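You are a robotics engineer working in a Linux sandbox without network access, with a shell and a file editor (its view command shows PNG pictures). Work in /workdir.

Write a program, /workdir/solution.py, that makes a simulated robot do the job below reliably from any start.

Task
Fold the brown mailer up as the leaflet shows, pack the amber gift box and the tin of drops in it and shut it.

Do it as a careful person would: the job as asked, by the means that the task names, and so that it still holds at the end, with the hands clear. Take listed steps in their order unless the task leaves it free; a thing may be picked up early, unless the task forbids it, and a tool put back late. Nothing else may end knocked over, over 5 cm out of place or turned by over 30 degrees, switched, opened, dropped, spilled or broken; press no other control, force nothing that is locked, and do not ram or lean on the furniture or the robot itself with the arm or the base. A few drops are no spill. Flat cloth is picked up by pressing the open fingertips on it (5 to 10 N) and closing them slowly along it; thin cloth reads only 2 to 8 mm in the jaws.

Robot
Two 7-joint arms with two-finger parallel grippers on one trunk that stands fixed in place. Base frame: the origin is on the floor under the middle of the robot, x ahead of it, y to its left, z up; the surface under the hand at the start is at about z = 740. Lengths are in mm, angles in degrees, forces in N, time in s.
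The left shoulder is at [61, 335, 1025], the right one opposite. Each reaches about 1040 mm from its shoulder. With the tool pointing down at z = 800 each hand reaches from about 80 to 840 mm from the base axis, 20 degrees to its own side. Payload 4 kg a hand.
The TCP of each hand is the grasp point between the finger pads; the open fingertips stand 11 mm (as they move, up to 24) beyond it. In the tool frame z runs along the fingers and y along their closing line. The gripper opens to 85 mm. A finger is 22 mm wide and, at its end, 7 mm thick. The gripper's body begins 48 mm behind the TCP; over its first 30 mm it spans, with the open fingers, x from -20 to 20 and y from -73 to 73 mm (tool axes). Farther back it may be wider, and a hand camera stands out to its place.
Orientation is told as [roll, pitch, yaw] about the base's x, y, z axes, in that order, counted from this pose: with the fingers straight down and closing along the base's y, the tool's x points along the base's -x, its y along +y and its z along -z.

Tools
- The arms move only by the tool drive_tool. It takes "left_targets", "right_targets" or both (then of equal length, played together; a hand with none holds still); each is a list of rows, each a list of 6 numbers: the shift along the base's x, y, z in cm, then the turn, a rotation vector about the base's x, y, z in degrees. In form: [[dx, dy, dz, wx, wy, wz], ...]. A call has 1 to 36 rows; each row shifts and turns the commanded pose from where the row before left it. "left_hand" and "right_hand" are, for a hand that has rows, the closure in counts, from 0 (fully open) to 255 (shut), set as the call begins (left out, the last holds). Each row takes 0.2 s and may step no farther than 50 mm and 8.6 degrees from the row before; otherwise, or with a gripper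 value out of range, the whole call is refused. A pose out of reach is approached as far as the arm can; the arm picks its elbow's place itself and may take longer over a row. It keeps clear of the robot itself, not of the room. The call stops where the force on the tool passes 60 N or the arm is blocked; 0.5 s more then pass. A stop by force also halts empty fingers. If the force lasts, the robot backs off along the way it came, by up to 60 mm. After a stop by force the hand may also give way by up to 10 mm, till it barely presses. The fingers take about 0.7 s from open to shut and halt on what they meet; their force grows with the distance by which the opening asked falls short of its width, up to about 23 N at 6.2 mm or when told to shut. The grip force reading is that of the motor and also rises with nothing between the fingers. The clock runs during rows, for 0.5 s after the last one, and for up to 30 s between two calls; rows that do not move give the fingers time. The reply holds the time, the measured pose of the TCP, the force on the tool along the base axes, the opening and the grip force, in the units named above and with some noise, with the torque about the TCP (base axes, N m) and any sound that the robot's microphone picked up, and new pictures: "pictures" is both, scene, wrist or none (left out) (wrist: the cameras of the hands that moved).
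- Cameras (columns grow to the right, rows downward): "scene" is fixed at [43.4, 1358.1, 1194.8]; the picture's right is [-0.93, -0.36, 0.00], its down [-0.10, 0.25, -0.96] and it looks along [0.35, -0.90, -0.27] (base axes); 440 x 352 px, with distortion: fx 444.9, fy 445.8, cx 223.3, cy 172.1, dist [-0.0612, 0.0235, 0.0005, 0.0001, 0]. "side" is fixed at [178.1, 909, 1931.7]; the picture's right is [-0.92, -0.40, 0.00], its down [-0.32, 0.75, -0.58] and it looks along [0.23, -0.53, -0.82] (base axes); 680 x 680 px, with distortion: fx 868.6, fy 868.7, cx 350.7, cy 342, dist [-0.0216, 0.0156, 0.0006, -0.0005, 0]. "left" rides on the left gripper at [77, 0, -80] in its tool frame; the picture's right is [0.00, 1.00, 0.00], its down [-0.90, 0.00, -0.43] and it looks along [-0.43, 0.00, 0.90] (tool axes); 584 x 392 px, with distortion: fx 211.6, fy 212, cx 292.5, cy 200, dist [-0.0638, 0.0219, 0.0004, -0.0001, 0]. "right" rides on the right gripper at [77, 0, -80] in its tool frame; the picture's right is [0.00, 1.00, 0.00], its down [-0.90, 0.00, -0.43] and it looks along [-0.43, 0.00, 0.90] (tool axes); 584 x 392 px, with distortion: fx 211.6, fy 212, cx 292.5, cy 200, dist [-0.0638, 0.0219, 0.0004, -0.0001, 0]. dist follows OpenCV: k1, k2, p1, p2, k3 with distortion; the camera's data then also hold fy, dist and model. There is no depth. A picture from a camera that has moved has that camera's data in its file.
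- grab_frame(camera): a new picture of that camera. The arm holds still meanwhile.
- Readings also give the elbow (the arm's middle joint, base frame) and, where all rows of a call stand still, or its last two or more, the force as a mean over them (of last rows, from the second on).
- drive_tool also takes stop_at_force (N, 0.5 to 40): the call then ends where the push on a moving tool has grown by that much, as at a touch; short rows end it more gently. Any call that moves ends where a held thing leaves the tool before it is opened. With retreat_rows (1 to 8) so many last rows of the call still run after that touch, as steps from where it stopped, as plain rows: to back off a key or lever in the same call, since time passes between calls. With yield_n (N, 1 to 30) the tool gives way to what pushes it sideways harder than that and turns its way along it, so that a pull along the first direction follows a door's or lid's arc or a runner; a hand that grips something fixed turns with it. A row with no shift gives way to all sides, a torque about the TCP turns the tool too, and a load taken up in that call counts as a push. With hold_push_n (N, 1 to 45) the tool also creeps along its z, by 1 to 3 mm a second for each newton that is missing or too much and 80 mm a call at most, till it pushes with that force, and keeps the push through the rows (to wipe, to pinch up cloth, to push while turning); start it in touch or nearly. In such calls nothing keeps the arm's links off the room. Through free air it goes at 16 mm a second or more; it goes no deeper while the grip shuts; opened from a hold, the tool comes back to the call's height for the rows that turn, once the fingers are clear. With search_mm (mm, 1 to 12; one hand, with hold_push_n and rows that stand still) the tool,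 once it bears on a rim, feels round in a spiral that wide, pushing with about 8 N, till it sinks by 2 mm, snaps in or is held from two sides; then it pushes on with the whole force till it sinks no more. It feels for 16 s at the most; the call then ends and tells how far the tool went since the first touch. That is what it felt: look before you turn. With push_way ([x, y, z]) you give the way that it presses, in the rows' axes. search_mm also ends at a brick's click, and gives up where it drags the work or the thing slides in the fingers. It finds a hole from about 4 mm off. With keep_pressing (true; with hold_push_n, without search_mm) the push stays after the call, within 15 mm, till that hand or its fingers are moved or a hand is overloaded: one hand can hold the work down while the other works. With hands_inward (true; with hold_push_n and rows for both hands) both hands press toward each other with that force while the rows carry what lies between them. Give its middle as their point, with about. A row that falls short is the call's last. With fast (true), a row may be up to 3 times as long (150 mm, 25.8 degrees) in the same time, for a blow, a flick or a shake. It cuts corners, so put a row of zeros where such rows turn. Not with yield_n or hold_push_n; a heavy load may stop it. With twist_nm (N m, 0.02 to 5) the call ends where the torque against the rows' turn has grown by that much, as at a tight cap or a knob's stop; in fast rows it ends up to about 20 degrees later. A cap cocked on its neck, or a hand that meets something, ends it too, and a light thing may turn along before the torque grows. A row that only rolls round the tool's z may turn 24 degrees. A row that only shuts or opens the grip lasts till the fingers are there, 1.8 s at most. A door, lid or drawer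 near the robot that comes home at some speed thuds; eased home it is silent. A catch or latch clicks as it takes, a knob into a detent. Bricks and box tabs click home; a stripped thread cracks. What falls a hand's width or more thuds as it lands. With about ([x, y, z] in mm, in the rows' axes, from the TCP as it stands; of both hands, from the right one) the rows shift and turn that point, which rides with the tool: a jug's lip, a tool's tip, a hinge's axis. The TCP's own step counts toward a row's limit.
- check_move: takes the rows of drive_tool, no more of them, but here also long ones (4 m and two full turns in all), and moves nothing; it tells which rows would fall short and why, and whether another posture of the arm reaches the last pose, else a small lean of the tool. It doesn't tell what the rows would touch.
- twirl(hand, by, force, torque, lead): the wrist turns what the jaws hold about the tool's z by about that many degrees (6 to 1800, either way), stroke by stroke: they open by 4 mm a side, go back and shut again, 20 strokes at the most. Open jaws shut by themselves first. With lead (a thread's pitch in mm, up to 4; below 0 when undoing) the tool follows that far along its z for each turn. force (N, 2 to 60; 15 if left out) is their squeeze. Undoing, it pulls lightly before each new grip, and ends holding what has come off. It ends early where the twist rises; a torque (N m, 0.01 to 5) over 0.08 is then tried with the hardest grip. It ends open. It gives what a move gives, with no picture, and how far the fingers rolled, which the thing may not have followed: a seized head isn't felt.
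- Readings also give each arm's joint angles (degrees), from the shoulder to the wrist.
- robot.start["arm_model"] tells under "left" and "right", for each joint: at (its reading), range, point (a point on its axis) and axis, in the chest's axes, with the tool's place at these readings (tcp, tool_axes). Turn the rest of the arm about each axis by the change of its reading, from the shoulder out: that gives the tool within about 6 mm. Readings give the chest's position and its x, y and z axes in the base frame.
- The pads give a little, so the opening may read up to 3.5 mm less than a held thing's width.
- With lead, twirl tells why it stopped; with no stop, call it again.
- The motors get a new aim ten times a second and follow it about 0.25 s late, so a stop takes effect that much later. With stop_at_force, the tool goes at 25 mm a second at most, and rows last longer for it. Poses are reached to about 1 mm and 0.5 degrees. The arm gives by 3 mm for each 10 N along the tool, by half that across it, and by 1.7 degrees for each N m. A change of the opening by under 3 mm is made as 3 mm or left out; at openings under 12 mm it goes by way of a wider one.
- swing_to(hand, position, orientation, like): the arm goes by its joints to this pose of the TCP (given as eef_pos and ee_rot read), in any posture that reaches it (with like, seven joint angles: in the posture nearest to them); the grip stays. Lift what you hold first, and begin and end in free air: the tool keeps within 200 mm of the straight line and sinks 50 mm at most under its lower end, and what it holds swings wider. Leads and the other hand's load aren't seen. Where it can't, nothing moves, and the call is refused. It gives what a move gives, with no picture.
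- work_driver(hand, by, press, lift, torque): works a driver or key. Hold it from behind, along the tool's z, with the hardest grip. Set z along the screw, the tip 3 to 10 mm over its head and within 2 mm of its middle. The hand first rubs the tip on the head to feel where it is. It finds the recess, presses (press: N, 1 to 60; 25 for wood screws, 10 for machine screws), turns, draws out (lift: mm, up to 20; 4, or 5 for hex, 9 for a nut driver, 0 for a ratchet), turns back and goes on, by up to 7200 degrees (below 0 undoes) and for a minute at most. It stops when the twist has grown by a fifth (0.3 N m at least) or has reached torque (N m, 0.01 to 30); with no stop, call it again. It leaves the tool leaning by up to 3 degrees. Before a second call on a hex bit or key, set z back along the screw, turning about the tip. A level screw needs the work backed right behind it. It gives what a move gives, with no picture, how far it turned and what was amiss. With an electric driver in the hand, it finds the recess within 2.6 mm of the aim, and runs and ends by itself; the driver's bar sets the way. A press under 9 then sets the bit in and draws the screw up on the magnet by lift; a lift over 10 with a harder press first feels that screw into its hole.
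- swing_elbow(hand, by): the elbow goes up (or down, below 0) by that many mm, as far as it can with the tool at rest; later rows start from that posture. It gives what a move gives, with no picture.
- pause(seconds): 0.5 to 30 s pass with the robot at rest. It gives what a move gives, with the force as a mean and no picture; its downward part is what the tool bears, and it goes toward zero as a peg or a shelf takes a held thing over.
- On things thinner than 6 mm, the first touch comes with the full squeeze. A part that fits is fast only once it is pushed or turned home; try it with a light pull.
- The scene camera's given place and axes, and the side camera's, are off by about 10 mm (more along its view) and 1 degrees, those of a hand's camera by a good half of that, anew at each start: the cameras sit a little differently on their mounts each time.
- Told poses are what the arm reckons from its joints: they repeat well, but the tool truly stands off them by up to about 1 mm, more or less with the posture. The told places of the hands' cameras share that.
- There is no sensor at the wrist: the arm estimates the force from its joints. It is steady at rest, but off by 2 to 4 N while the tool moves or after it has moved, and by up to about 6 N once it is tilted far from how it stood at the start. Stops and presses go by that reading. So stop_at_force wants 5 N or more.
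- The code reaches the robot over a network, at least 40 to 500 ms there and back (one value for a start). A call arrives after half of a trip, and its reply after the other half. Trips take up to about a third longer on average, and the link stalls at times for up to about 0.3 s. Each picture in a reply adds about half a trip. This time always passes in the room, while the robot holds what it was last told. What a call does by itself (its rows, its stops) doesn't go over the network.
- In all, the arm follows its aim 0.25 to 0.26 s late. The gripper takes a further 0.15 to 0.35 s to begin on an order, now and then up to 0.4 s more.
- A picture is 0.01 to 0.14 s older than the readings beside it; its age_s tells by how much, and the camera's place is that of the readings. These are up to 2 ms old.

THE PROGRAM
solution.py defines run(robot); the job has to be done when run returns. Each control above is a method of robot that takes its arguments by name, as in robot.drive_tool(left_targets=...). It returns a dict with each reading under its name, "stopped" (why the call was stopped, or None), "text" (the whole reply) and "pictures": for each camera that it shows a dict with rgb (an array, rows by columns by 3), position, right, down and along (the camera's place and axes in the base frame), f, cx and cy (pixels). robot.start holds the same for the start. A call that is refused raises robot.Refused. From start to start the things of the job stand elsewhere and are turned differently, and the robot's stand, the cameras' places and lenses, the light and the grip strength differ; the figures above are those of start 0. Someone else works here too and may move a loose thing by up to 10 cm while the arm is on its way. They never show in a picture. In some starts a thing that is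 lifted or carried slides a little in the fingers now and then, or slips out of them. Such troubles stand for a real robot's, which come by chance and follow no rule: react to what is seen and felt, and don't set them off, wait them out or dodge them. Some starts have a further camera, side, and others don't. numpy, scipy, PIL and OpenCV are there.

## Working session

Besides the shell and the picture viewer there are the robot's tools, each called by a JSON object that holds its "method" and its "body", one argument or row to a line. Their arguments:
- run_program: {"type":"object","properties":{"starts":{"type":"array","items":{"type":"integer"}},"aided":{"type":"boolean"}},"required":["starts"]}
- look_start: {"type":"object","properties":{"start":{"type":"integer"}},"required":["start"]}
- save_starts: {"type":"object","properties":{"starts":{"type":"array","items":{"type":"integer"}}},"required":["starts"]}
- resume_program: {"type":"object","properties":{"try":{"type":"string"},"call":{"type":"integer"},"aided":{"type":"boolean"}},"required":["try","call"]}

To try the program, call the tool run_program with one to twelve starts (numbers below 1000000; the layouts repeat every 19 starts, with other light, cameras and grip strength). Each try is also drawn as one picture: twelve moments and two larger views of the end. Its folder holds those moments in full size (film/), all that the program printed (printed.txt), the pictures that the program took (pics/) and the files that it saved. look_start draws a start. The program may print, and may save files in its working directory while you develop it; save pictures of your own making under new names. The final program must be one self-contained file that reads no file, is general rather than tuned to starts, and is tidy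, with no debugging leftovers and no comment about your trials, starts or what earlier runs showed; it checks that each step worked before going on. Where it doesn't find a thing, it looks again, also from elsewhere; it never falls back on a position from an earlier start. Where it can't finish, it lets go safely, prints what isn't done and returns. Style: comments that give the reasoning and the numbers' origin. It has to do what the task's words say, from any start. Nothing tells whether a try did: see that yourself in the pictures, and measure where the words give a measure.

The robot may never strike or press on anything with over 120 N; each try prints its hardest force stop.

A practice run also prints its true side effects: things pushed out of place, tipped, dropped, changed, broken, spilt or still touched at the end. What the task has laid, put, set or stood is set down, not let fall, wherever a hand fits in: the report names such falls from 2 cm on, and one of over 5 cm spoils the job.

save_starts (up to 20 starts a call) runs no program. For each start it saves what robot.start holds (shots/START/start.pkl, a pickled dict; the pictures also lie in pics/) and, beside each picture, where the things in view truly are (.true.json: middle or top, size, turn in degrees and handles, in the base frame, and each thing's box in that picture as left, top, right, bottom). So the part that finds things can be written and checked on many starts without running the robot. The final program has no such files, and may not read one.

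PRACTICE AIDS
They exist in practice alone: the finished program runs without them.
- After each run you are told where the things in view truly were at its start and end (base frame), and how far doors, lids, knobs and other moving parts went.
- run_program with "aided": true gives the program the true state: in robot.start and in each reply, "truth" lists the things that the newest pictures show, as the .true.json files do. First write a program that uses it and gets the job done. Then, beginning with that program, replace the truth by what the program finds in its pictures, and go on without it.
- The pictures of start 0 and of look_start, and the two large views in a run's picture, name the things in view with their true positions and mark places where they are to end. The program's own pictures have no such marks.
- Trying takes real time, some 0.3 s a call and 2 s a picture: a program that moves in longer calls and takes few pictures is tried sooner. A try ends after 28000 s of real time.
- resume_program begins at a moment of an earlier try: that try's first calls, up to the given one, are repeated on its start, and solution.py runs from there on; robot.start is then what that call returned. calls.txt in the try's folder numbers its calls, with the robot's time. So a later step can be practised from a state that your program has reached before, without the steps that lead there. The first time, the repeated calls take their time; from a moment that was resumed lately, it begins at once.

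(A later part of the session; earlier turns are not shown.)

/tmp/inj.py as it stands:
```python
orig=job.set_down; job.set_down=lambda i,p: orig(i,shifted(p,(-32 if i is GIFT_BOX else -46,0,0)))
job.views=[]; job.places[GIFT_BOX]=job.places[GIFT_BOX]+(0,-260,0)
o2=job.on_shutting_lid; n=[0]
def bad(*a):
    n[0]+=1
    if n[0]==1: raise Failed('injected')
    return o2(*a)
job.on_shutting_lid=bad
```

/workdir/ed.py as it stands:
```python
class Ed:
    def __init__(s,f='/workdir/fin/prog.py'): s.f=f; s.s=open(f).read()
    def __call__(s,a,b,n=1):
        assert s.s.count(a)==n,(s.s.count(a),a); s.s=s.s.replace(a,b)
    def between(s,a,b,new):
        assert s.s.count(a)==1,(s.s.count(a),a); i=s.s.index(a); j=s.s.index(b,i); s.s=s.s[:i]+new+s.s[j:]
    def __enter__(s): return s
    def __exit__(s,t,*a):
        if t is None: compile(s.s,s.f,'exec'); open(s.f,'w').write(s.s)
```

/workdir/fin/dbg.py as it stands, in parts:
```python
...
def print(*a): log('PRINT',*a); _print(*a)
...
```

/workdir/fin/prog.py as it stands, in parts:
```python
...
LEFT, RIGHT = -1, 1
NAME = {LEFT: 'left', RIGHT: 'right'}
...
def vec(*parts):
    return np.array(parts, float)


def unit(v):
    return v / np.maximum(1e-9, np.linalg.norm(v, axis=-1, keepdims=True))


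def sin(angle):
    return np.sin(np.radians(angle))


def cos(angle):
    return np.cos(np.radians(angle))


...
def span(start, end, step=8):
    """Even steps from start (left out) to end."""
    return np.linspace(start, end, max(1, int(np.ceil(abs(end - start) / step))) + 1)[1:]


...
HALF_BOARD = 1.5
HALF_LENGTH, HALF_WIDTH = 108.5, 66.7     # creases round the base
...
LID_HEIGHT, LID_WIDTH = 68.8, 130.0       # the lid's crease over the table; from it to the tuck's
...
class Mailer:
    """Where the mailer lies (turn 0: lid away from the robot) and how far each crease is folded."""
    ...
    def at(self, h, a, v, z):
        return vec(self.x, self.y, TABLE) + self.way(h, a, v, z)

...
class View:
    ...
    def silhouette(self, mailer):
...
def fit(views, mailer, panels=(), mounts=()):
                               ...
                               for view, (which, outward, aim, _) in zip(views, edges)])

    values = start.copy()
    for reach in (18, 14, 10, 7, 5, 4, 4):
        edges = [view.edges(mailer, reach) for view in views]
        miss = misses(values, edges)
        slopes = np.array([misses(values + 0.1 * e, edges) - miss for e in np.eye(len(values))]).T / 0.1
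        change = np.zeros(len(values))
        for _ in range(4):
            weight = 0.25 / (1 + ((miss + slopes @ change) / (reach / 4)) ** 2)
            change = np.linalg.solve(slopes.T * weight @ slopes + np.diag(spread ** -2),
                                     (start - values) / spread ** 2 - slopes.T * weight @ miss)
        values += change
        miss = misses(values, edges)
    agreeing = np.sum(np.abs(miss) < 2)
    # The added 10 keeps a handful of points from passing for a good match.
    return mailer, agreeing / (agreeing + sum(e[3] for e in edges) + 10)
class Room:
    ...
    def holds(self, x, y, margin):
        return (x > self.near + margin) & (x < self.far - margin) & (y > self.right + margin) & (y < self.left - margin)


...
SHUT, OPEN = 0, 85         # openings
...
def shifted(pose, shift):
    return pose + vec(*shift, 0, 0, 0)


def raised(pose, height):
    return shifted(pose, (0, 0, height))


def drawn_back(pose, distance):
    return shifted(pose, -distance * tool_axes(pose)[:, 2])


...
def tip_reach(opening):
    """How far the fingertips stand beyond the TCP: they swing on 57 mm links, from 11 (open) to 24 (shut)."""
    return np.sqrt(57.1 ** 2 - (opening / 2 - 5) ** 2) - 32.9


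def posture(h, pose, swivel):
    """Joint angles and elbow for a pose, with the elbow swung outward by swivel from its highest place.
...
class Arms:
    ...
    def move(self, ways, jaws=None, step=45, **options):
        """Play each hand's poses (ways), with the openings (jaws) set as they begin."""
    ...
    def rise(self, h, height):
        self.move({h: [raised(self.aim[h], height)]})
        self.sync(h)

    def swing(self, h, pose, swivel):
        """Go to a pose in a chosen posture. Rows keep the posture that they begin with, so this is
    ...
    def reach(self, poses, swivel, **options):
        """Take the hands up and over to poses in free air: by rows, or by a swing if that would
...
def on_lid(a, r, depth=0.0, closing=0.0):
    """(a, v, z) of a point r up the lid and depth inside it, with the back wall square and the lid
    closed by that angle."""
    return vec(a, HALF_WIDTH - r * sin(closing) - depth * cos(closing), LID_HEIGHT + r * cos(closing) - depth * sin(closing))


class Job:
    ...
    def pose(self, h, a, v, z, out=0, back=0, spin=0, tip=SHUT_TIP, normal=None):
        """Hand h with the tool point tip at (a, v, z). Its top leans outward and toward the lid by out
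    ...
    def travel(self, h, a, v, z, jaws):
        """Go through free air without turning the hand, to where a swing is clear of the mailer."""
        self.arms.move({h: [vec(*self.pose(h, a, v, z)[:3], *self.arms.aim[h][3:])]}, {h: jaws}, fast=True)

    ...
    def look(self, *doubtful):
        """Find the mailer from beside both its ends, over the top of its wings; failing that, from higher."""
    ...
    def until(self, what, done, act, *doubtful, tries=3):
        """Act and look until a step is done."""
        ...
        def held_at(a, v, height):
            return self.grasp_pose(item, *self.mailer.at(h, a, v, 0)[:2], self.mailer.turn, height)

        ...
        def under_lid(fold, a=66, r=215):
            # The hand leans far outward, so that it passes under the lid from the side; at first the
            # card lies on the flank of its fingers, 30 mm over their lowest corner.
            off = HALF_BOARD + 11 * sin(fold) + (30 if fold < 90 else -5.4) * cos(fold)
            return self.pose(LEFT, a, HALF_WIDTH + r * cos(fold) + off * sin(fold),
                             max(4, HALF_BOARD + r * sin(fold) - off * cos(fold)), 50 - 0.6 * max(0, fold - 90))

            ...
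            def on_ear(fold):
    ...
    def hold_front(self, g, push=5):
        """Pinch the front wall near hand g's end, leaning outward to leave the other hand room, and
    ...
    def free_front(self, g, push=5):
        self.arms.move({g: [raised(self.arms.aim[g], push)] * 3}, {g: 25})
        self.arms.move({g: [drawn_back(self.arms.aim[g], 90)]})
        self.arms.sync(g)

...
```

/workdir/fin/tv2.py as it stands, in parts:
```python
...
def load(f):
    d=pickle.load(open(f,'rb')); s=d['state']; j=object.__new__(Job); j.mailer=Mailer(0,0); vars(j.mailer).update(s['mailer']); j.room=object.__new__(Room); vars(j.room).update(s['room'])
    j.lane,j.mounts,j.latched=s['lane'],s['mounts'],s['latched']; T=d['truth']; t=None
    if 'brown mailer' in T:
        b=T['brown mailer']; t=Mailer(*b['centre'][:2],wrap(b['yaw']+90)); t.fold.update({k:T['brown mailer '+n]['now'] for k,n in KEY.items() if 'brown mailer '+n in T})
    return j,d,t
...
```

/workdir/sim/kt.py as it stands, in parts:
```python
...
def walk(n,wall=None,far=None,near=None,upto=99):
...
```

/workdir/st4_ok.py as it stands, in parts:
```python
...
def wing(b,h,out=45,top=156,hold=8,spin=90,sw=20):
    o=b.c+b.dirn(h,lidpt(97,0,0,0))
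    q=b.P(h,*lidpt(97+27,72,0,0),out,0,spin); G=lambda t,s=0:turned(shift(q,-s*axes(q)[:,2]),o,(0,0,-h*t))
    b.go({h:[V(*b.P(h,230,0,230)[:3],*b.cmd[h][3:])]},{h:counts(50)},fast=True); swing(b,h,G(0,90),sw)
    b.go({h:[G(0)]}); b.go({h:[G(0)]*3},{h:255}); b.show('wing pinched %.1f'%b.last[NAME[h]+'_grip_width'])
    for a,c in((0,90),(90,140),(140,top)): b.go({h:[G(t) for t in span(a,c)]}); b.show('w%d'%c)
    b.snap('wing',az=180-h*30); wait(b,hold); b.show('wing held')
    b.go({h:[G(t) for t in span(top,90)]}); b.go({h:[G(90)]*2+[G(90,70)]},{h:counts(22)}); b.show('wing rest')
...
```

```bash
cd /workdir; cp fin/prog.py fin/prog046.py; cat > /tmp/e.py <<'EOF'
import sys; sys.path.insert(0,'/workdir')
from ed import Ed
with Ed() as e:
    e('''    def pinch(self, h, what):
''','''    def pin_side(self, h):
        """Keep the tray from sliding or turning: spread fingertips press with about 25 N on the outer
        edge of a side wall's top, 70 mm up. Leaning outward, camera outside, they clear lid and wing."""
        def over(z):
            return self.pose(h, HALF_LENGTH, -22, z, 20, 0, 270, tip=(-4, 0, tip_reach(60)))

        self.holder = h
        self.travel(h, 200, -22, 220, 60)
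        self.arms.swing(h, drawn_back(over(90), 90), 20)
        self.arms.move({h: [over(78)]}, step=25)
        self.arms.move({h: [over(61)]}, step=8)

    def pinch(self, h, what):
''')
    e('''            arms.move({h: [self.pose(h, a, -10, 130, *lean)]}, {h: SHUT})
''','''            arms.move({h: [self.pose(h, a, -10, 130, *lean)]}, {h: SHUT})
            self.pin_side(-h)
''')
    e('''            arms.rise(h, 90)

        for _ in range(5):''','''            arms.rise(h, 90)
            arms.rise(-h, 90)
            self.look()

        for _ in range(5):''')
    e('''        # A lid that has sprung open again leans forward; a push on its tuck then can't tip the tray.
        begin = m.fold['lid'] if m.fold['lid'] > 15 else 0
        if begin < 70:
            if not begin:
                self.hold_front(LEFT)
''','''        # A lid that has sprung open again leans forward, over where the front wall would be held.
        begin = m.fold['lid'] if m.fold['lid'] > 15 else 0
        if begin < 70:
            if begin:
                self.pin_side(LEFT)
            else:
                self.hold_front(LEFT)
''')
    e('''            if not begin:
                self.free_front(LEFT)
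''','''            if begin:
                arms.rise(LEFT, 80)
            else:
                self.free_front(LEFT)
''')
EOF
python3 /tmp/e.py; cat > /tmp/t.py <<'EOF'
import sys,pickle; sys.path.insert(0,'/workdir/fin')
from prog import *
s=pickle.load(open('/workdir/shots/0/start.pkl','rb'))
print([ (j['range']) for j in s['arm_model']['left']['joints']] if 'joints' in s['arm_model']['left'] else s['arm_model']['left'])
j=object.__new__(Job)
for x,y in ((510,45),(530,80),(560,45)):
  j.mailer=Mailer(x,y,0)
  for h in NAME:
    for d,z in ((90,90),(0,61)):
        p=drawn_back(j.pose(h,HALF_LENGTH,-22,z,20,0,270,tip=(-4,0,tip_reach(60))),d)
        a,e=posture(h,p,20); print(x,y,h,np.round(a),np.round(e))
EOF
python3 /tmp/t.py; cat mkd | head -40
```

```text
{'at': [6.08, 26.63, 51.79, 77.65, -20.78, 85.38, -136.16], 'range': [[-175.0, 175.0], [-126.0, 126.0], [-175.0, 175.0], [2.0, 145.0], [-175.0, 175.0], [-117.0, 117.0], [-175.0, 175.0]], 'point': [[60.0, 330.0, -128.4], [60.6, 335.3, 0.0], [155.0, 331.7, 188.1], [252.8, 317.3, 373.9], [405.7, 457.9, 355.0], [481.4, 531.5, 346.6], [481.8, 531.3, 179.1]], 'axis': [[0.0, 0.0, -1.0], [0.106, 0.9944, 0.0], [0.4458, -0.0475, 0.8939], [-0.6328, 0.6895, 0.3522], [0.7138, 0.6958, -0.0797], [-0.6981, 0.716, -0.0016], [0.0017, -0.0005, -1.0]], 'slides': [False, False, False, False, False, False, False], 'tcp': [482.0, 531.2, 37.1], 'tool_axes': [[-1.0, -0.0075, -0.0017], [-0.0075, 1.0, -0.0005], [0.0017, -0.0005, -1.0]]}
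510 45 -1 [ -23.   29.  -40.  102.   -2.   51. -101.] [ 250.  414. 1393.]
510 45 -1 [ -12.   40.  -31.  108.    0.   32. -102.] [ 326.  393. 1347.]
510 45 1 [  -9.   31.  -38.   99.   -0.   48. -113.] [ 273. -369. 1387.]
510 45 1 [   0.   42.  -30.  104.    2.   31. -114.] [ 341. -334. 1339.]
530 80 -1 [-25.  31. -38.  98.  -2.  54. -97.] [ 257.  427. 1386.]
530 80 -1 [-16.  41. -31. 105.  -0.  35. -97.] [ 328.  413. 1341.]
530 80 1 [  -3.   34.  -35.   93.    1.   50. -117.] [ 294. -345. 1376.]
530 80 1 [   5.   44.  -29.   97.    3.   34. -117.] [ 354. -309. 1327.]
560 45 -1 [ -18.   34.  -35.   92.   -1.   55. -101.] [ 285.  406. 1374.]
560 45 -1 [ -10.   44.  -29.   98.    0.   38. -101.] [ 348.  388. 1328.]
560 45 1 [  -6.   35.  -33.   89.   -0.   53. -111.] [ 304. -360. 1368.]
560 45 1 [   1.   46.  -28.   94.    2.   37. -111.] [ 362. -330. 1320.]
#!/usr/bin/env python3
# mkd crutch [upto [run step [call [python on job]]]]
import sys,base64,re,glob,pickle
a=sys.argv[1:]; res=None
if len(a)>2:
    d=glob.glob('/workdir/runs/'+a[2])[0]
    if len(a)>4: n=int(a[4]); st=pickle.dumps(pickle.load(open(d+'/v%03d.pkl'%n,'rb'))['state'])
    else: n=int(re.search(r'=== step %s .* call (\d+)'%a[3],open(d+'/log.txt').read()).group(1)); st=open(d+'/step%s.pkl'%a[3],'rb').read()
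    res=(int(a[3]),base64.b64encode(st).decode(),n,a[5] if len(a)>5 else ''); print('resume at call',n)
s=open('/workdir/fin/prog.py').read()+'\nCRUTCH=%s; UPTO=%s; RESUME=%r\n'%(a[0],a[1] if len(a)>1 else 99,res)+open('/workdir/fin/dbg.py').read()
compile(s,'s','exec'); open('/workdir/solution.py','w').write(s)
```

```bash
cd /workdir; ./mkd 0 99 045_start98 5 214 "$(cat /tmp/inj.py)"
```

```text
resume at call 214
```

{"method": "resume_program", "body": {
  "try": "045_start98",
  "call": 214,
  "aided": true
}}

```text
start 98: the program ran to its end; ended at 994 s after 154 calls; force stops 0; side effects: none; picture: runs/047_start98/film.png
truly, at the start (base frame, mm): brown mailer middle [507.0, -19.0, 741.0], turned -144.0 degrees; amber gift box middle [519.0, 312.0, 751.0], turned 154.0 degrees; brown mailer inside top [509.0, -23.0, 743.0], turned -144.0 degrees; tin of drops middle [414.0, -323.0, 750.0], turned 139.0 degrees; brown mailer left front ear middle [559.0, 140.0, 741.0], turned to -0.0 degrees (shut 90.0, open 0.0); brown mailer front wall middle [448.0, 62.0, 741.0], turned to 0.0 degrees (shut 90.0, open 0.0); brown mailer left outer wall middle [623.0, 64.0, 741.0], turned to 0.0 degrees (shut 90.0, open 0.0); brown mailer left wall top middle [653.0, 86.0, 741.0], turned to 0.0 degrees (shut 90.0, open 0.0); brown mailer left inner wall middle [683.0, 107.0, 741.0], turned to 0.0 degrees (shut 90.0, open 0.0); brown mailer right back ear middle [456.0, -179.0, 741.0], turned to 0.0 degrees (shut 90.0, open 0.0); brown mailer right lid wing middle [525.0, -254.0, 741.0], turned to 0.0 degrees (shut 90.0, open 0.0); brown mailer back wall middle [566.0, -101.0, 741.0], turned to -0.0 degrees (shut 90.0, open 0.0); brown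 mailer lid middle [624.0, -181.0, 741.0], turned to 0.0 degrees (shut 90.0, open 0.0); brown mailer left back ear middle [675.0, -21.0, 741.0], turned to 0.0 degrees (shut 90.0, open 0.0); brown mailer right outer wall middle [392.0, -103.0, 741.0], turned to 0.0 degrees (shut 90.0, open 0.0); brown mailer right wall top middle [361.0, -125.0, 741.0], turned to 0.0 degrees (shut 90.0, open 0.0)
truly, at the end (base frame, mm): brown mailer middle [514.0, 42.0, 741.0], turned -91.0 degrees; amber gift box middle [520.0, 75.0, 754.0], turned -3.0 degrees; brown mailer inside top [518.0, 42.0, 743.0], turned -91.0 degrees; brown mailer left wall top middle [516.0, 147.0, 809.0], turned to 93.4 degrees (shut 90.0, open 0.0); brown mailer left lid wing middle [516.0, 139.0, 782.0], turned to 89.1 degrees (shut 90.0, open 0.0); brown mailer left outer wall middle [516.0, 150.0, 776.0], turned to 89.6 degrees (shut 90.0, open 0.0); brown mailer left inner wall middle [516.0, 143.0, 776.0], turned to 86.0 degrees (shut 90.0, open 0.0); brown mailer lid middle [515.0, 42.0, 807.0], turned to 91.1 degrees (shut 90.0, open 0.0); brown mailer left front ear middle [479.0, 148.0, 775.0], turned to 89.6 degrees (shut 90.0, open 0.0); brown mailer right wall top middle [512.0, -63.0, 809.0], turned to 93.4 degrees (shut 90.0, open 0.0); brown mailer front wall middle [447.0, 43.0, 775.0], turned to 89.3 degrees (shut 90.0, open 0.0); brown mailer tuck flap middle [450.0, 43.0, 774.0], turned to 88.6 degrees (shut 90.0, open 0.0); brown mailer back wall middle [580.0, 41.0, 776.0], turned to 91.0 degrees (shut 90.0, open 0.0); brown mailer right lid wing middle [512.0, -55.0, 782.0], turned to 89.1 degrees (shut 90.0, open 0.0); brown mailer right outer wall middle [512.0, -67.0, 776.0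], turned to 89.6 degrees (shut 90.0, open 0.0); brown mailer right inner wall middle [512.0, -59.0, 776.0], turned to 86.0 degrees (shut 90.0, open 0.0)
truly, parts that move: brown mailer left front ear turns from 90 (shut) to 0 (open) degrees: -0 at the start, -0 to 89.6 on the way, 89.6 at the end; brown mailer front wall turns from 90 (shut) to 0 (open) degrees: 0 at the start, 0 to 89.9 on the way, 89.3 at the end; brown mailer left outer wall turns from 90 (shut) to 0 (open) degrees: 0 at the start, 0 to 90.3 on the way, 89.6 at the end; brown mailer left wall top turns from 90 (shut) to 0 (open) degrees: 0 at the start, 0 to 93.5 on the way, 93.4 at the end; brown mailer left inner wall turns from 90 (shut) to 0 (open) degrees: 0 at the start, 0 to 86 on the way, 86 at the end; brown mailer right back ear turns from 90 (shut) to 0 (open) degrees: 0 at the start, 0 to 89.6 on the way, 89.6 at the end; brown mailer right lid wing turns from 90 (shut) to 0 (open) degrees: 0 at the start, -1.1 to 144.7 on the way, 89.1 at the end; brown mailer back wall turns from 90 (shut) to 0 (open) degrees: -0 at the start, -0 to 91.1 on the way, 91 at the end
shutting the lid: injected
done
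```

```bash
cd /workdir; cat runs/047_start98/log.txt | cut -c1-170 | awk '/INSIDE|slide|pin_side|PRINT|SEE|Trace/{print;next} /step 8/{f=1} f' | head -120
```

```text
   INSIDE amb [ 35. -21. 181.] [ 33. -22.   0.]
230 [586] slide:909    w0.0/0.0
231 [588] pin_side:641    w0.0/60.1
232 [601] pin_side:642/swing    w0.0/60.1
233 [603] pin_side:643    w0.0/60.1
234 [604] pin_side:644   R18 w0.0/62.4
235 [607] slide:911   L10 R17 w0.0/62.4
236 [609] slide:912   R17 w0.0/62.4
237 [610] slide:913   R19 w0.0/62.0
238 [612] slide:914    w0.0/59.7 STOP stopped in row 2 (right hand): the held thing left the tool; the commanded pose is now the measured one
239 [613] slide:914    w0.0/59.7
240 [614] slide:915    w0.0/59.7
241 [627] slide:915/swing    w0.0/59.7
242 [628] slide:915    w0.0/59.7
   SEE True [ 0.4 -0.6 -0.2] cpu0.1
   INSIDE amb [ 34.   7. 179.] [32.  8.  0.]
   SEE True [ 0.5 -0.5 -0.2] cpu0.1
   INSIDE tin [ 37. -24.   1.] [  36.  -25. -131.]
259 [667] slide:909    w84.6/0.0
260 [669] pin_side:641    w60.1/0.0
261 [681] pin_side:642/swing    w60.1/0.0
262 [683] pin_side:643    w60.1/0.0
263 [684] pin_side:644   L20 w62.4/0.0
264 [688] slide:911   L20 R10 w62.4/0.0
265 [690] slide:912   L20 R11 w62.4/0.0
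266 [692] slide:913  lid=-3 L20 w62.4/0.0
267 [693] slide:914    w60.1/0.0 STOP stopped in row 2 (left hand): the held thing left the tool; the commanded pose is now the measured one
268 [695] slide:914    w60.1/0.0
269 [696] slide:915/swing    w60.1/0.0
270 [698] slide:915    w60.1/0.0
271 [711] slide:915/swing    w60.1/0.0
272 [712] slide:915    w60.1/0.0
   SEE True [ 0.4 -0.9 -0.1] cpu0.1
   INSIDE tin [34. 17.  1.] [  35.   18. -131.]
   SEE True [ 0.6 -0.8 -0.1] cpu0.1
   SEE True [ 0.3 -0.9 -0.2] ?Lw=85(86) cpu0.2
   SEE True [-0.7 -0.  -0. ] ?Rw=86(86) cpu0.2
=== step 8 shutting the lid call 313
314 [837] hold_front:1293    w30.0/21.8
315 [840] hold_front:1294/swing    w30.0/21.8
316 [842] hold_front:1295    w30.0/21.8
317 [844] hold_front:1296    w3.1/21.8
318 [845] hold_front:1297   L13 w3.1/21.8
319 [847] crease_tuck:1351   L12 w3.1/75.3
320 [852] crease_tuck:1352/swing   L12 w3.1/75.3
321 [854] crease_tuck:1353   L13 w3.1/75.3
322 [856] crease_tuck:1354  lid=1 L12 w3.1/3.1
323 [860] crease_tuck:1355  lid=-7 tuck=97 L13 w3.1/2.7
324 [866] crease_tuck:1356/pause   L12 w3.1/2.7
325 [868] crease_tuck:1357  lid=2 tuck=53 L12 w3.1/3.1
326 [870] crease_tuck:1358   L11 w3.1/30.0
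327 [872] shut_lid:1392   L11 w3.1/60.1
328 [874] shut_lid:1393  tuck=116 L11 w3.1/60.8
329 [876] shut_lid:1394  lid=7 tuck=132 L12 w3.1/36.3
330 [877] free_front:1300    w25.0/36.3
331 [878] free_front:1301    w25.0/35.9
332 [880] shut_lid:1399    w25.0/35.9
333 [884] shut_lid:1400 @512,42,-1 lid=72 tuck=124 Lw=89 Rw=89  w25.0/37.1
PRINT shutting the lid: injected
334 [886] let_go:659  lid=63 tuck=115  w25.0/63.6
335 [888] let_go:660 @503,42,-1 lid=38 tuck=77  w25.0/62.0
336 [890] let_go:659    w49.9/62.0
337 [892] let_go:660    w49.9/62.0
338 [894] run:1544    w49.9/62.0
339 [902] run:1544/swing    w49.9/62.0
340 [903] run:1544    w49.9/62.0
   SEE True [-2.2  0.2 -0.1] ?lid=41(38) ?tuck=76(77) cpu0.2
341 [905] pin_side:641    w60.1/62.0
342 [917] pin_side:642/swing    w60.1/62.0
343 [919] pin_side:643    w60.1/62.0
344 [921] pin_side:644   L21 w62.4/62.0
345 [922] shut_lid:1390   L21 w62.4/59.3
346 [930] shut_lid:1391/swing   L21 w62.4/59.3
347 [931] shut_lid:1392   L22 w62.4/59.3
348 [933] shut_lid:1393  tuck=114 L21 w62.4/59.3
349 [934] shut_lid:1394  lid=42 tuck=124 L21 w62.4/37.8
350 [935] shut_lid:1396    w60.1/37.4 STOP stopped in row 2 (left hand): the held thing left the tool; the commanded pose is now the measured one
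351 [936] shut_lid:1396    w60.1/37.4
352 [942] shut_lid:1399    w60.1/37.4
353 [945] shut_lid:1400 @513,43,-1 lid=72 tuck=114  w60.1/37.1 STOP stopped in row 5 (right hand): the held thing left the tool; the commanded pose is now the measured on
354 [946] shut_lid:1400    w60.1/37.1
355 [950] shut_lid:1401    w0.0/37.1
356 [951] shut_lid:1402    w0.0/36.3
357 [956] shut_lid:1405  lid=74 tuck=100  w0.0/46.0
358 [958] shut_lid:1410  lid=91 tuck=89  w0.0/46.0
359 [961] shut_lid:1411    w0.0/46.0
360 [972] shut_lid:1413/pause    w0.0/46.0
361 [974] shut_lid:1414    w0.0/46.0
362 [977] run:1544/swing    w0.0/46.0
363 [979] run:1544    w0.0/46.0
364 [987] run:1544/swing    w0.0/46.0
365 [988] run:1544    w0.0/46.0
   SEE True [-0.5 -0.8 -0.4] ?lid=91(91) ?tuck=89(89) cpu0.2
366 [992] is_shut:1421    w85.0/46.0
367 [992] grab_view:709/grab_    w-1.0/-1.0
   SEE True [ 0.3 -1.2 -0.2] ?lid=91(91) cpu0.1
368 [993] is_shut:1423    w85.0/46.0
PRINT done
```

```bash
cd /workdir; cp fin/prog.py fin/prog047.py; ls view pics | head -60; python3 -m pyflakes fin/prog.py 2>&1 | head; grep -n -i -E "trial|start [0-9]|earlier run|debug|TODO|truth|open\(" fin/prog.py; awk 'length>125' fin/prog.py | wc -l; python3 - <<'EOF'
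import pickle,glob,re,ast
import numpy as np
for f in sorted(glob.glob('/workdir/shots/*/start.pkl'))[:40]:
    s=pickle.load(open(f,'rb')); print(f.split('/')[-2],s.get('chest position'),np.round(s.get('chest axes')[0],3),end='; ')
src=open('/workdir/fin/prog.py').read()
t=ast.parse(src)
names=[n.name for n in ast.walk(t) if isinstance(n,(ast.FunctionDef,ast.ClassDef))]
print([n for n in names if len(re.findall(r'\b'+n+r'\b',src))<2])
consts=[x.id for n in t.body if isinstance(n,ast.Assign) for x in ast.walk(n.targets[0]) if isinstance(x,ast.Name)]
print([n for n in consts if len(re.findall(r'\b'+n+r'\b',src))<2])
for fn in ast.walk(t):
    if isinstance(fn,ast.FunctionDef):
        st={x.id for x in ast.walk(fn) if isinstance(x,ast.Name) and isinstance(x.ctx,ast.Store)}|{a.arg for a in fn.args.args}
        ld={x.id for x in ast.walk(fn) if isinstance(x,ast.Name) and isinstance(x.ctx,ast.Load)}
        if st-ld-{'_'}: print(fn.name,st-ld)
EOF
```

```text
pics:

view:
a.png
leaf.png
maps.png
ortho.png
ov.png
s86.png
sides.png
t86.png
python3.13: No module named pyflakes
244:    trial = copy.deepcopy(mailer)
247:        trial.fold[panel] = angle
248:        covered = sum(np.sum(view.silhouette(trial) * view.votes) for view in views)
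485:        todo = {h: self.steps(h, poses, step, turn) for h, poses in ways.items()}
487:        while any(todo.values()):
488:            count = min(36, max(map(len, todo.values())))
490:            for h, steps in todo.items():
505:                rest = {h: todo.get(h, [])[done:] or [self.aim[h]] for h in NAME if h not in self.pressing}
507:                todo = {h: self.steps(h, poses, step, turn) for h, poses in rest.items()}
513:                self.sync(*todo)
514:                if any(np.linalg.norm(wanted[h][:3] - self.aim[h][:3]) > 6 for h in todo):
518:                todo = {h: steps[count:] for h, steps in todo.items()}
9
0 [0.2, 0.0, 1024.8] [1. 0. 0.]; 1 [-0.2, 0.1, 1025.0] [1. 0. 0.]; 10 [0.1, 0.0, 1024.7] [1. 0. 0.]; 11 [-0.0, 0.1, 1024.8] [1. 0. 0.]; 12 [-0.1, 0.0, 1024.7] [1. 0. 0.]; 13 [-0.1, 0.1, 1024.8] [1. 0. 0.]; 14 [-0.2, 0.1, 1024.9] [1. 0. 0.]; 15 [-0.0, -0.2, 1024.6] [1. 0. 0.]; 16 [-0.1, -0.1, 1024.7] [1. 0. 0.]; 17 [-0.1, 0.0, 1024.8] [1. 0. 0.]; 18 [0.0, 0.0, 1025.0] [1. 0. 0.]; 2 [-0.0, 0.0, 1024.8] [1. 0. 0.]; 3 [-0.1, 0.2, 1025.0] [1. 0. 0.]; 4 [-0.1, 0.1, 1024.8] [1. 0. 0.]; 5 [0.0, 0.0, 1024.8] [1. 0. 0.]; 6 [-0.1, -0.0, 1025.0] [1. 0. 0.]; 7 [0.0, -0.1, 1024.8] [1. 0. 0.]; 8 [0.0, 0.1, 1024.9] [1. 0. 0.]; 9 [0.0, -0.1, 1024.6] [1. 0. 0.]; []
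[]
run {'what', '_'}
survey {'attempt'}
grasp_pose {'self'}
```

View /workdir/view/leaf.png

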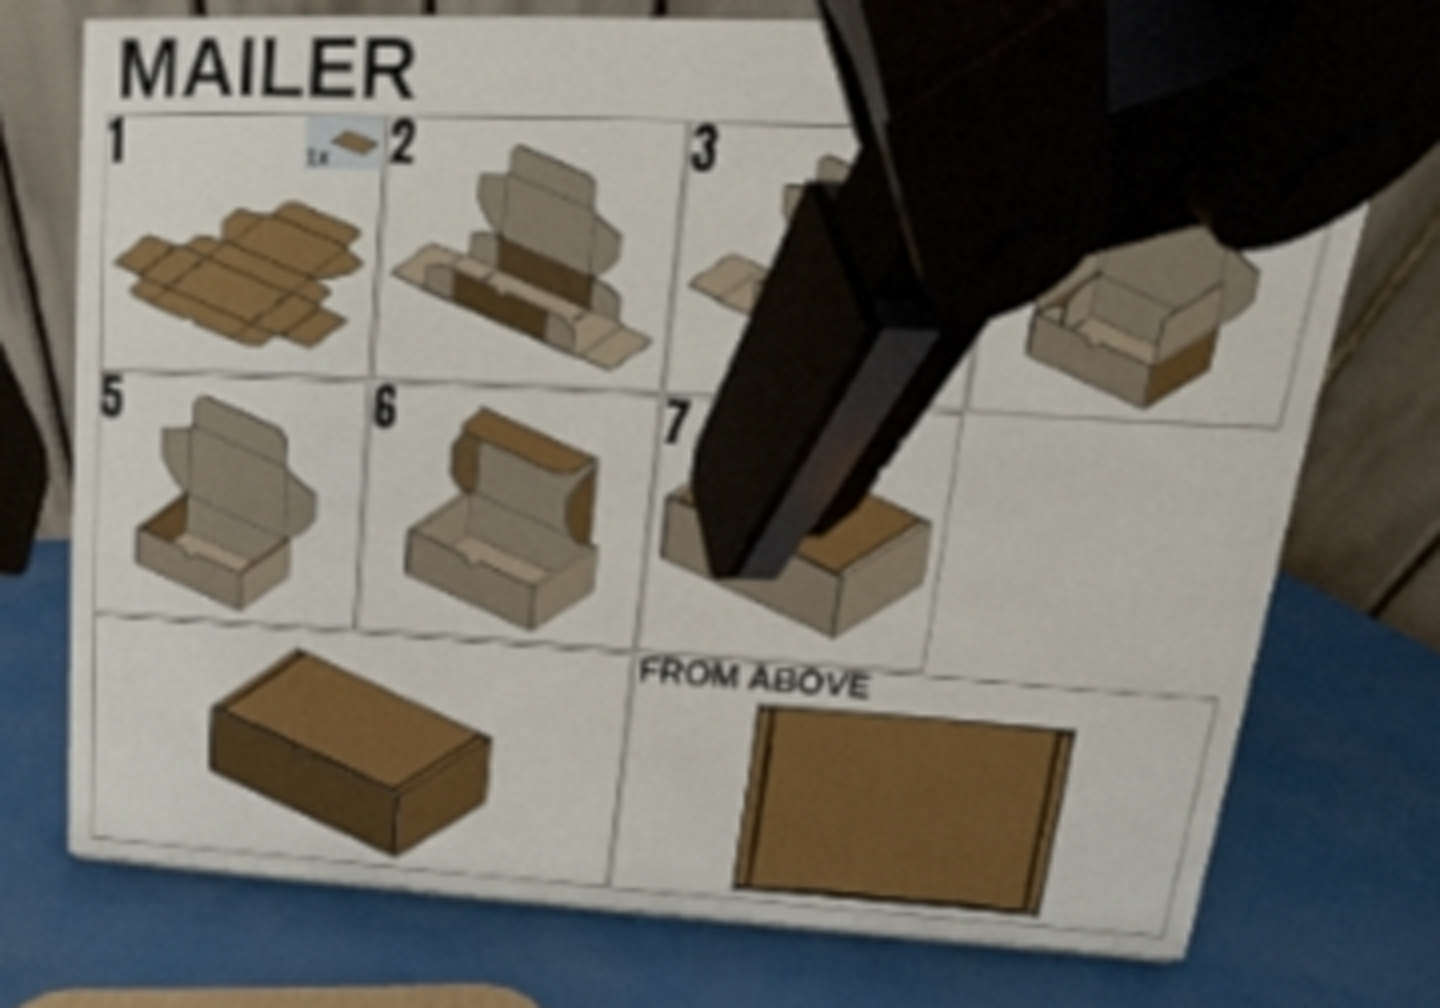

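```bash
cd /workdir; awk 'length>120{print FILENAME": "FNR": "length}' fin/prog.py; grep -n "attempt\|(what, action)" fin/prog.py
```

```text
fin/prog.py: 306: 125
fin/prog.py: 361: 124
fin/prog.py: 430: 127
fin/prog.py: 573: 125
fin/prog.py: 721: 124
fin/prog.py: 814: 125
fin/prog.py: 859: 121
fin/prog.py: 903: 121
fin/prog.py: 970: 131
fin/prog.py: 978: 131
fin/prog.py: 1017: 126
fin/prog.py: 1031: 126
fin/prog.py: 1067: 131
fin/prog.py: 1092: 124
fin/prog.py: 1140: 135
fin/prog.py: 1172: 128
fin/prog.py: 1200: 124
fin/prog.py: 1348: 131
fin/prog.py: 1374: 124
fin/prog.py: 1393: 124
fin/prog.py: 1455: 121
724:            for attempt in range(4):
1429:        """The job in the leaflet's order, as (what, action)."""
1461:    for number, (what, action) in enumerate(steps):
```

```bash
cd /workdir; awk 'length>120{print FNR": "$0}' fin/prog.py
```

```text
306:         cover = ~blue & (grid[..., 0] > self.near + 300) & (grid[..., 1] > self.right + 40) & (grid[..., 1] < self.left - 40)
361:                 best.append(self.match(view, (x - 6, x + 6, y - 6, y + 6), 1, turn + np.arange(-12, 13, 2), floor, allowed))
430:     upper = unit(foot * along + np.sqrt(421 ** 2 - foot ** 2) * (cos(swivel) * high + h * sin(swivel) * np.cross(along, high)))
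573:     return vec(a, HALF_WIDTH - r * sin(closing) - depth * cos(closing), LID_HEIGHT + r * cos(closing) - depth * sin(closing))
721:             poses = [{h: leaning((x, -h * y, z + lift), -h * spin, lean) for h in NAME} for x, y, z, spin, lean in stations]
814:         arms.move({h: [vec(*(0.4 * arms.aim[h][:2] + 0.6 * high[:2]), TABLE + 260, *arms.aim[h][3:])]}, {h: OPEN}, fast=True)
859:             spots = [p for p in spots if room.holds(*p, 60) and p[1] > room.right + 110 and self.is_clear(*p, route, 20)]
903:             arms.move({h: [raised(arms.aim[h], 15), held_at(200, -15, 15), held_at(165, -15, 90), held_at(a, v - 12, 90),
970:             excess = (reach.max() - 690, 270 - reach.min(), room.near + 30 - both[:, 0].min(), room.right + 200 - both[:, 1].min())
978:         arms.move({h: [over(h, tracks[h][0], 130), over(h, tracks[h][0], 50)] for h in NAME}, {LEFT: SHUT, RIGHT: SHUT}, fast=True)
1017:             return self.pose(LEFT, 132 - 0.32 * bite, HALF_WIDTH + r * cos(fold), r * sin(fold) + z, spin=19, tip=(11, 0, 24))
1031:                        + [at_edge(14, -10), self.pose(LEFT, 190, 230, 90, spin=19), self.pose(LEFT, 200, 120, 170, spin=19)]})
1067:                    + [under_lid(f) for f in span(135, 76, 12)] + [under_lid(74, 190), self.pose(LEFT, 260, 60, 150, 15, spin=20)]})
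1092:         arms.move({RIGHT: [self.pose(RIGHT, 230, 0, 230, 10, spin=40)], LEFT: [self.pose(LEFT, 120, -90, 170, 0, -10, 10)]},
1140:             arms.move({h: [on_ear(f) for f in (*span(-20, 172, 18), *span(172, 60, 28))] + [shifted(raised(on_ear(60), 50), outward)]})
1172:             pose = turned(self.pose(g, 72, -HALF_WIDTH, z, 6, 0, 90), m.at(g, 0, -HALF_WIDTH, HALF_BOARD), (90 - fold) * across)
1200:                          HALF_BOARD * (1 - cos(fold)) + SIDE_FLAP * sin(fold), out, 0, spin, tip=(0, h * 7 * cos(spin), 10))
1348:             pose = turned(self.pose(RIGHT, *on_lid(60, LID_WIDTH + r), spin=90), m.at(RIGHT, *on_lid(0, LID_WIDTH)), fold * across)
1374:             point = on_lid(15, LID_WIDTH + 42 * cos(fold) + HALF_BOARD * sin(fold), 42 * sin(fold) - HALF_BOARD * cos(fold))
1393:             arms.move({RIGHT: [astride(f, 60, begin + np.interp(f, [45, 85, 120], [0, 3, -2])) for f in span(30, 120, 15)]})
1455:                 ('shutting the lid', lambda: self.until('shutting the lid', self.is_shut, self.shut_lid, 'lid', 'tuck'))]
```

```bash
cd /workdir; cat > /tmp/e.py <<'EOF'
import sys; sys.path.insert(0,'/workdir')
from ed import Ed
def br(e,head,tail,indent):
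    e(head+' '+tail, head+'\n'+' '*indent+tail)
with Ed() as e:
    e("cover = ~blue & (grid[..., 0] > self.near + 300) & (grid[..., 1] > self.right + 40) & (grid[..., 1] < self.left - 40)",
      "cover = (~blue & (grid[..., 0] > self.near + 300)\n                 & (grid[..., 1] > self.right + 40) & (grid[..., 1] < self.left - 40))")
    br(e,"(x - 6, x + 6, y - 6, y + 6), 1,","turn + np.arange(-12, 13, 2), floor, allowed))",39)
    br(e,"upper = unit(foot * along","+ np.sqrt(421 ** 2 - foot ** 2) *",17)
    br(e,"return vec(a, HALF_WIDTH - r * sin(closing) - depth * cos(closing),","LID_HEIGHT + r",15)
    br(e,"-h * spin, lean) for h in NAME}","for x, y, z, spin, lean in stations]",21)
    br(e,"TABLE + 260, *arms.aim[h][3:])]},","{h: OPEN}, fast=True)",18)
    br(e,"spots = [p for p in spots","if room.holds(*p, 60)",21)
    e("held_at(165, -15, 90), held_at(a, v - 12, 90),\n                           held_at(a, v, 60)]})","held_at(165, -15, 90),\n                           held_at(a, v - 12, 90), held_at(a, v, 60)]})")
    br(e,"excess = (reach.max() - 690, 270 - reach.min(),","room.near + 30",22)
    br(e,"over(h, tracks[h][0], 50)] for h in NAME},","{LEFT: SHUT, RIGHT: SHUT}, fast=True)",18)
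    br(e,"r * sin(fold) + z,","spin=19, tip=(11, 0, 24))",29)
    br(e,"self.pose(LEFT, 190, 230, 90, spin=19),","self.pose(LEFT, 200, 120, 170, spin=19)]})",26)
    br(e,"for f in span(135, 76, 12)]","+ [under_lid(74, 190)",19)
    br(e,"self.pose(RIGHT, 230, 0, 230, 10, spin=40)],","LEFT: [self.pose(LEFT, 120, -90",19)
    br(e,"*span(172, 60, 28))]","+ [shifted(raised(on_ear(60)",23)
    br(e,"m.at(g, 0, -HALF_WIDTH, HALF_BOARD),","(90 - fold) * across)",26)
    br(e,"SIDE_FLAP * sin(fold),","out, 0, spin, tip=(0, h * 7",25)
    br(e,"spin=90), m.at(RIGHT, *on_lid(0, LID_WIDTH)),","fold * across)",26)
    br(e,"LID_WIDTH + 42 * cos(fold) + HALF_BOARD * sin(fold),","42 * sin(fold) - HALF_BOARD",27)
    br(e,"[45, 85, 120], [0, 3, -2]))","for f in span(30, 120, 15)]})",31)
    br(e,"('shutting the lid',","lambda: self.until('shutting the lid'",17)
EOF
python3 /tmp/e.py; python3 - <<'EOF'
import ast
a=ast.dump(ast.parse(open('/workdir/fin/prog047.py').read())); b=ast.dump(ast.parse(open('/workdir/fin/prog.py').read())); print('same AST',a==b)
s=open('/workdir/fin/prog.py').read()
s=s.replace('for attempt in range(4):','for _ in range(4):').replace('for number, (what, action) in enumerate(steps):','for number, (_, action) in enumerate(steps):')
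s=s.replace('trial = copy','guess = copy').replace('trial.fold','guess.fold').replace('silhouette(trial)','silhouette(guess)')
open('/workdir/fin/prog.py','w').write(s); compile(s,'p','exec')
EOF
awk 'length>120' fin/prog.py | wc -l; grep -c trial fin/prog.py; diff fin/prog047.py fin/prog.py | grep '^>' | head -70; cp fin/prog.py solution.py
```

```text
same AST True
0
0
>     guess = copy.deepcopy(mailer)
>         guess.fold[panel] = angle
>         covered = sum(np.sum(view.silhouette(guess) * view.votes) for view in views)
>         cover = (~blue & (grid[..., 0] > self.near + 300)
>                  & (grid[..., 1] > self.right + 40) & (grid[..., 1] < self.left - 40))
>                 best.append(self.match(view, (x - 6, x + 6, y - 6, y + 6), 1,
>                                        turn + np.arange(-12, 13, 2), floor, allowed))
>     upper = unit(foot * along
>                  + np.sqrt(421 ** 2 - foot ** 2) * (cos(swivel) * high + h * sin(swivel) * np.cross(along, high)))
>     return vec(a, HALF_WIDTH - r * sin(closing) - depth * cos(closing),
>                LID_HEIGHT + r * cos(closing) - depth * sin(closing))
>             poses = [{h: leaning((x, -h * y, z + lift), -h * spin, lean) for h in NAME}
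>                      for x, y, z, spin, lean in stations]
>             for _ in range(4):
>         arms.move({h: [vec(*(0.4 * arms.aim[h][:2] + 0.6 * high[:2]), TABLE + 260, *arms.aim[h][3:])]},
>                   {h: OPEN}, fast=True)
>             spots = [p for p in spots
>                      if room.holds(*p, 60) and p[1] > room.right + 110 and self.is_clear(*p, route, 20)]
>             arms.move({h: [raised(arms.aim[h], 15), held_at(200, -15, 15), held_at(165, -15, 90),
>                            held_at(a, v - 12, 90), held_at(a, v, 60)]})
>             excess = (reach.max() - 690, 270 - reach.min(),
>                       room.near + 30 - both[:, 0].min(), room.right + 200 - both[:, 1].min())
>         arms.move({h: [over(h, tracks[h][0], 130), over(h, tracks[h][0], 50)] for h in NAME},
>                   {LEFT: SHUT, RIGHT: SHUT}, fast=True)
>             return self.pose(LEFT, 132 - 0.32 * bite, HALF_WIDTH + r * cos(fold), r * sin(fold) + z,
>                              spin=19, tip=(11, 0, 24))
>                        + [at_edge(14, -10), self.pose(LEFT, 190, 230, 90, spin=19),
>                           self.pose(LEFT, 200, 120, 170, spin=19)]})
>                    + [under_lid(f) for f in span(135, 76, 12)]
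>                    + [under_lid(74, 190), self.pose(LEFT, 260, 60, 150, 15, spin=20)]})
>         arms.move({RIGHT: [self.pose(RIGHT, 230, 0, 230, 10, spin=40)],
>                    LEFT: [self.pose(LEFT, 120, -90, 170, 0, -10, 10)]},
>             arms.move({h: [on_ear(f) for f in (*span(-20, 172, 18), *span(172, 60, 28))]
>                        + [shifted(raised(on_ear(60), 50), outward)]})
>             pose = turned(self.pose(g, 72, -HALF_WIDTH, z, 6, 0, 90), m.at(g, 0, -HALF_WIDTH, HALF_BOARD),
>                           (90 - fold) * across)
>                          HALF_BOARD * (1 - cos(fold)) + SIDE_FLAP * sin(fold),
>                          out, 0, spin, tip=(0, h * 7 * cos(spin), 10))
>             pose = turned(self.pose(RIGHT, *on_lid(60, LID_WIDTH + r), spin=90), m.at(RIGHT, *on_lid(0, LID_WIDTH)),
>                           fold * across)
>             point = on_lid(15, LID_WIDTH + 42 * cos(fold) + HALF_BOARD * sin(fold),
>                            42 * sin(fold) - HALF_BOARD * cos(fold))
>             arms.move({RIGHT: [astride(f, 60, begin + np.interp(f, [45, 85, 120], [0, 3, -2]))
>                                for f in span(30, 120, 15)]})
>                 ('shutting the lid',
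>                  lambda: self.until('shutting the lid', self.is_shut, self.shut_lid, 'lid', 'tuck'))]
>     for number, (_, action) in enumerate(steps):
```

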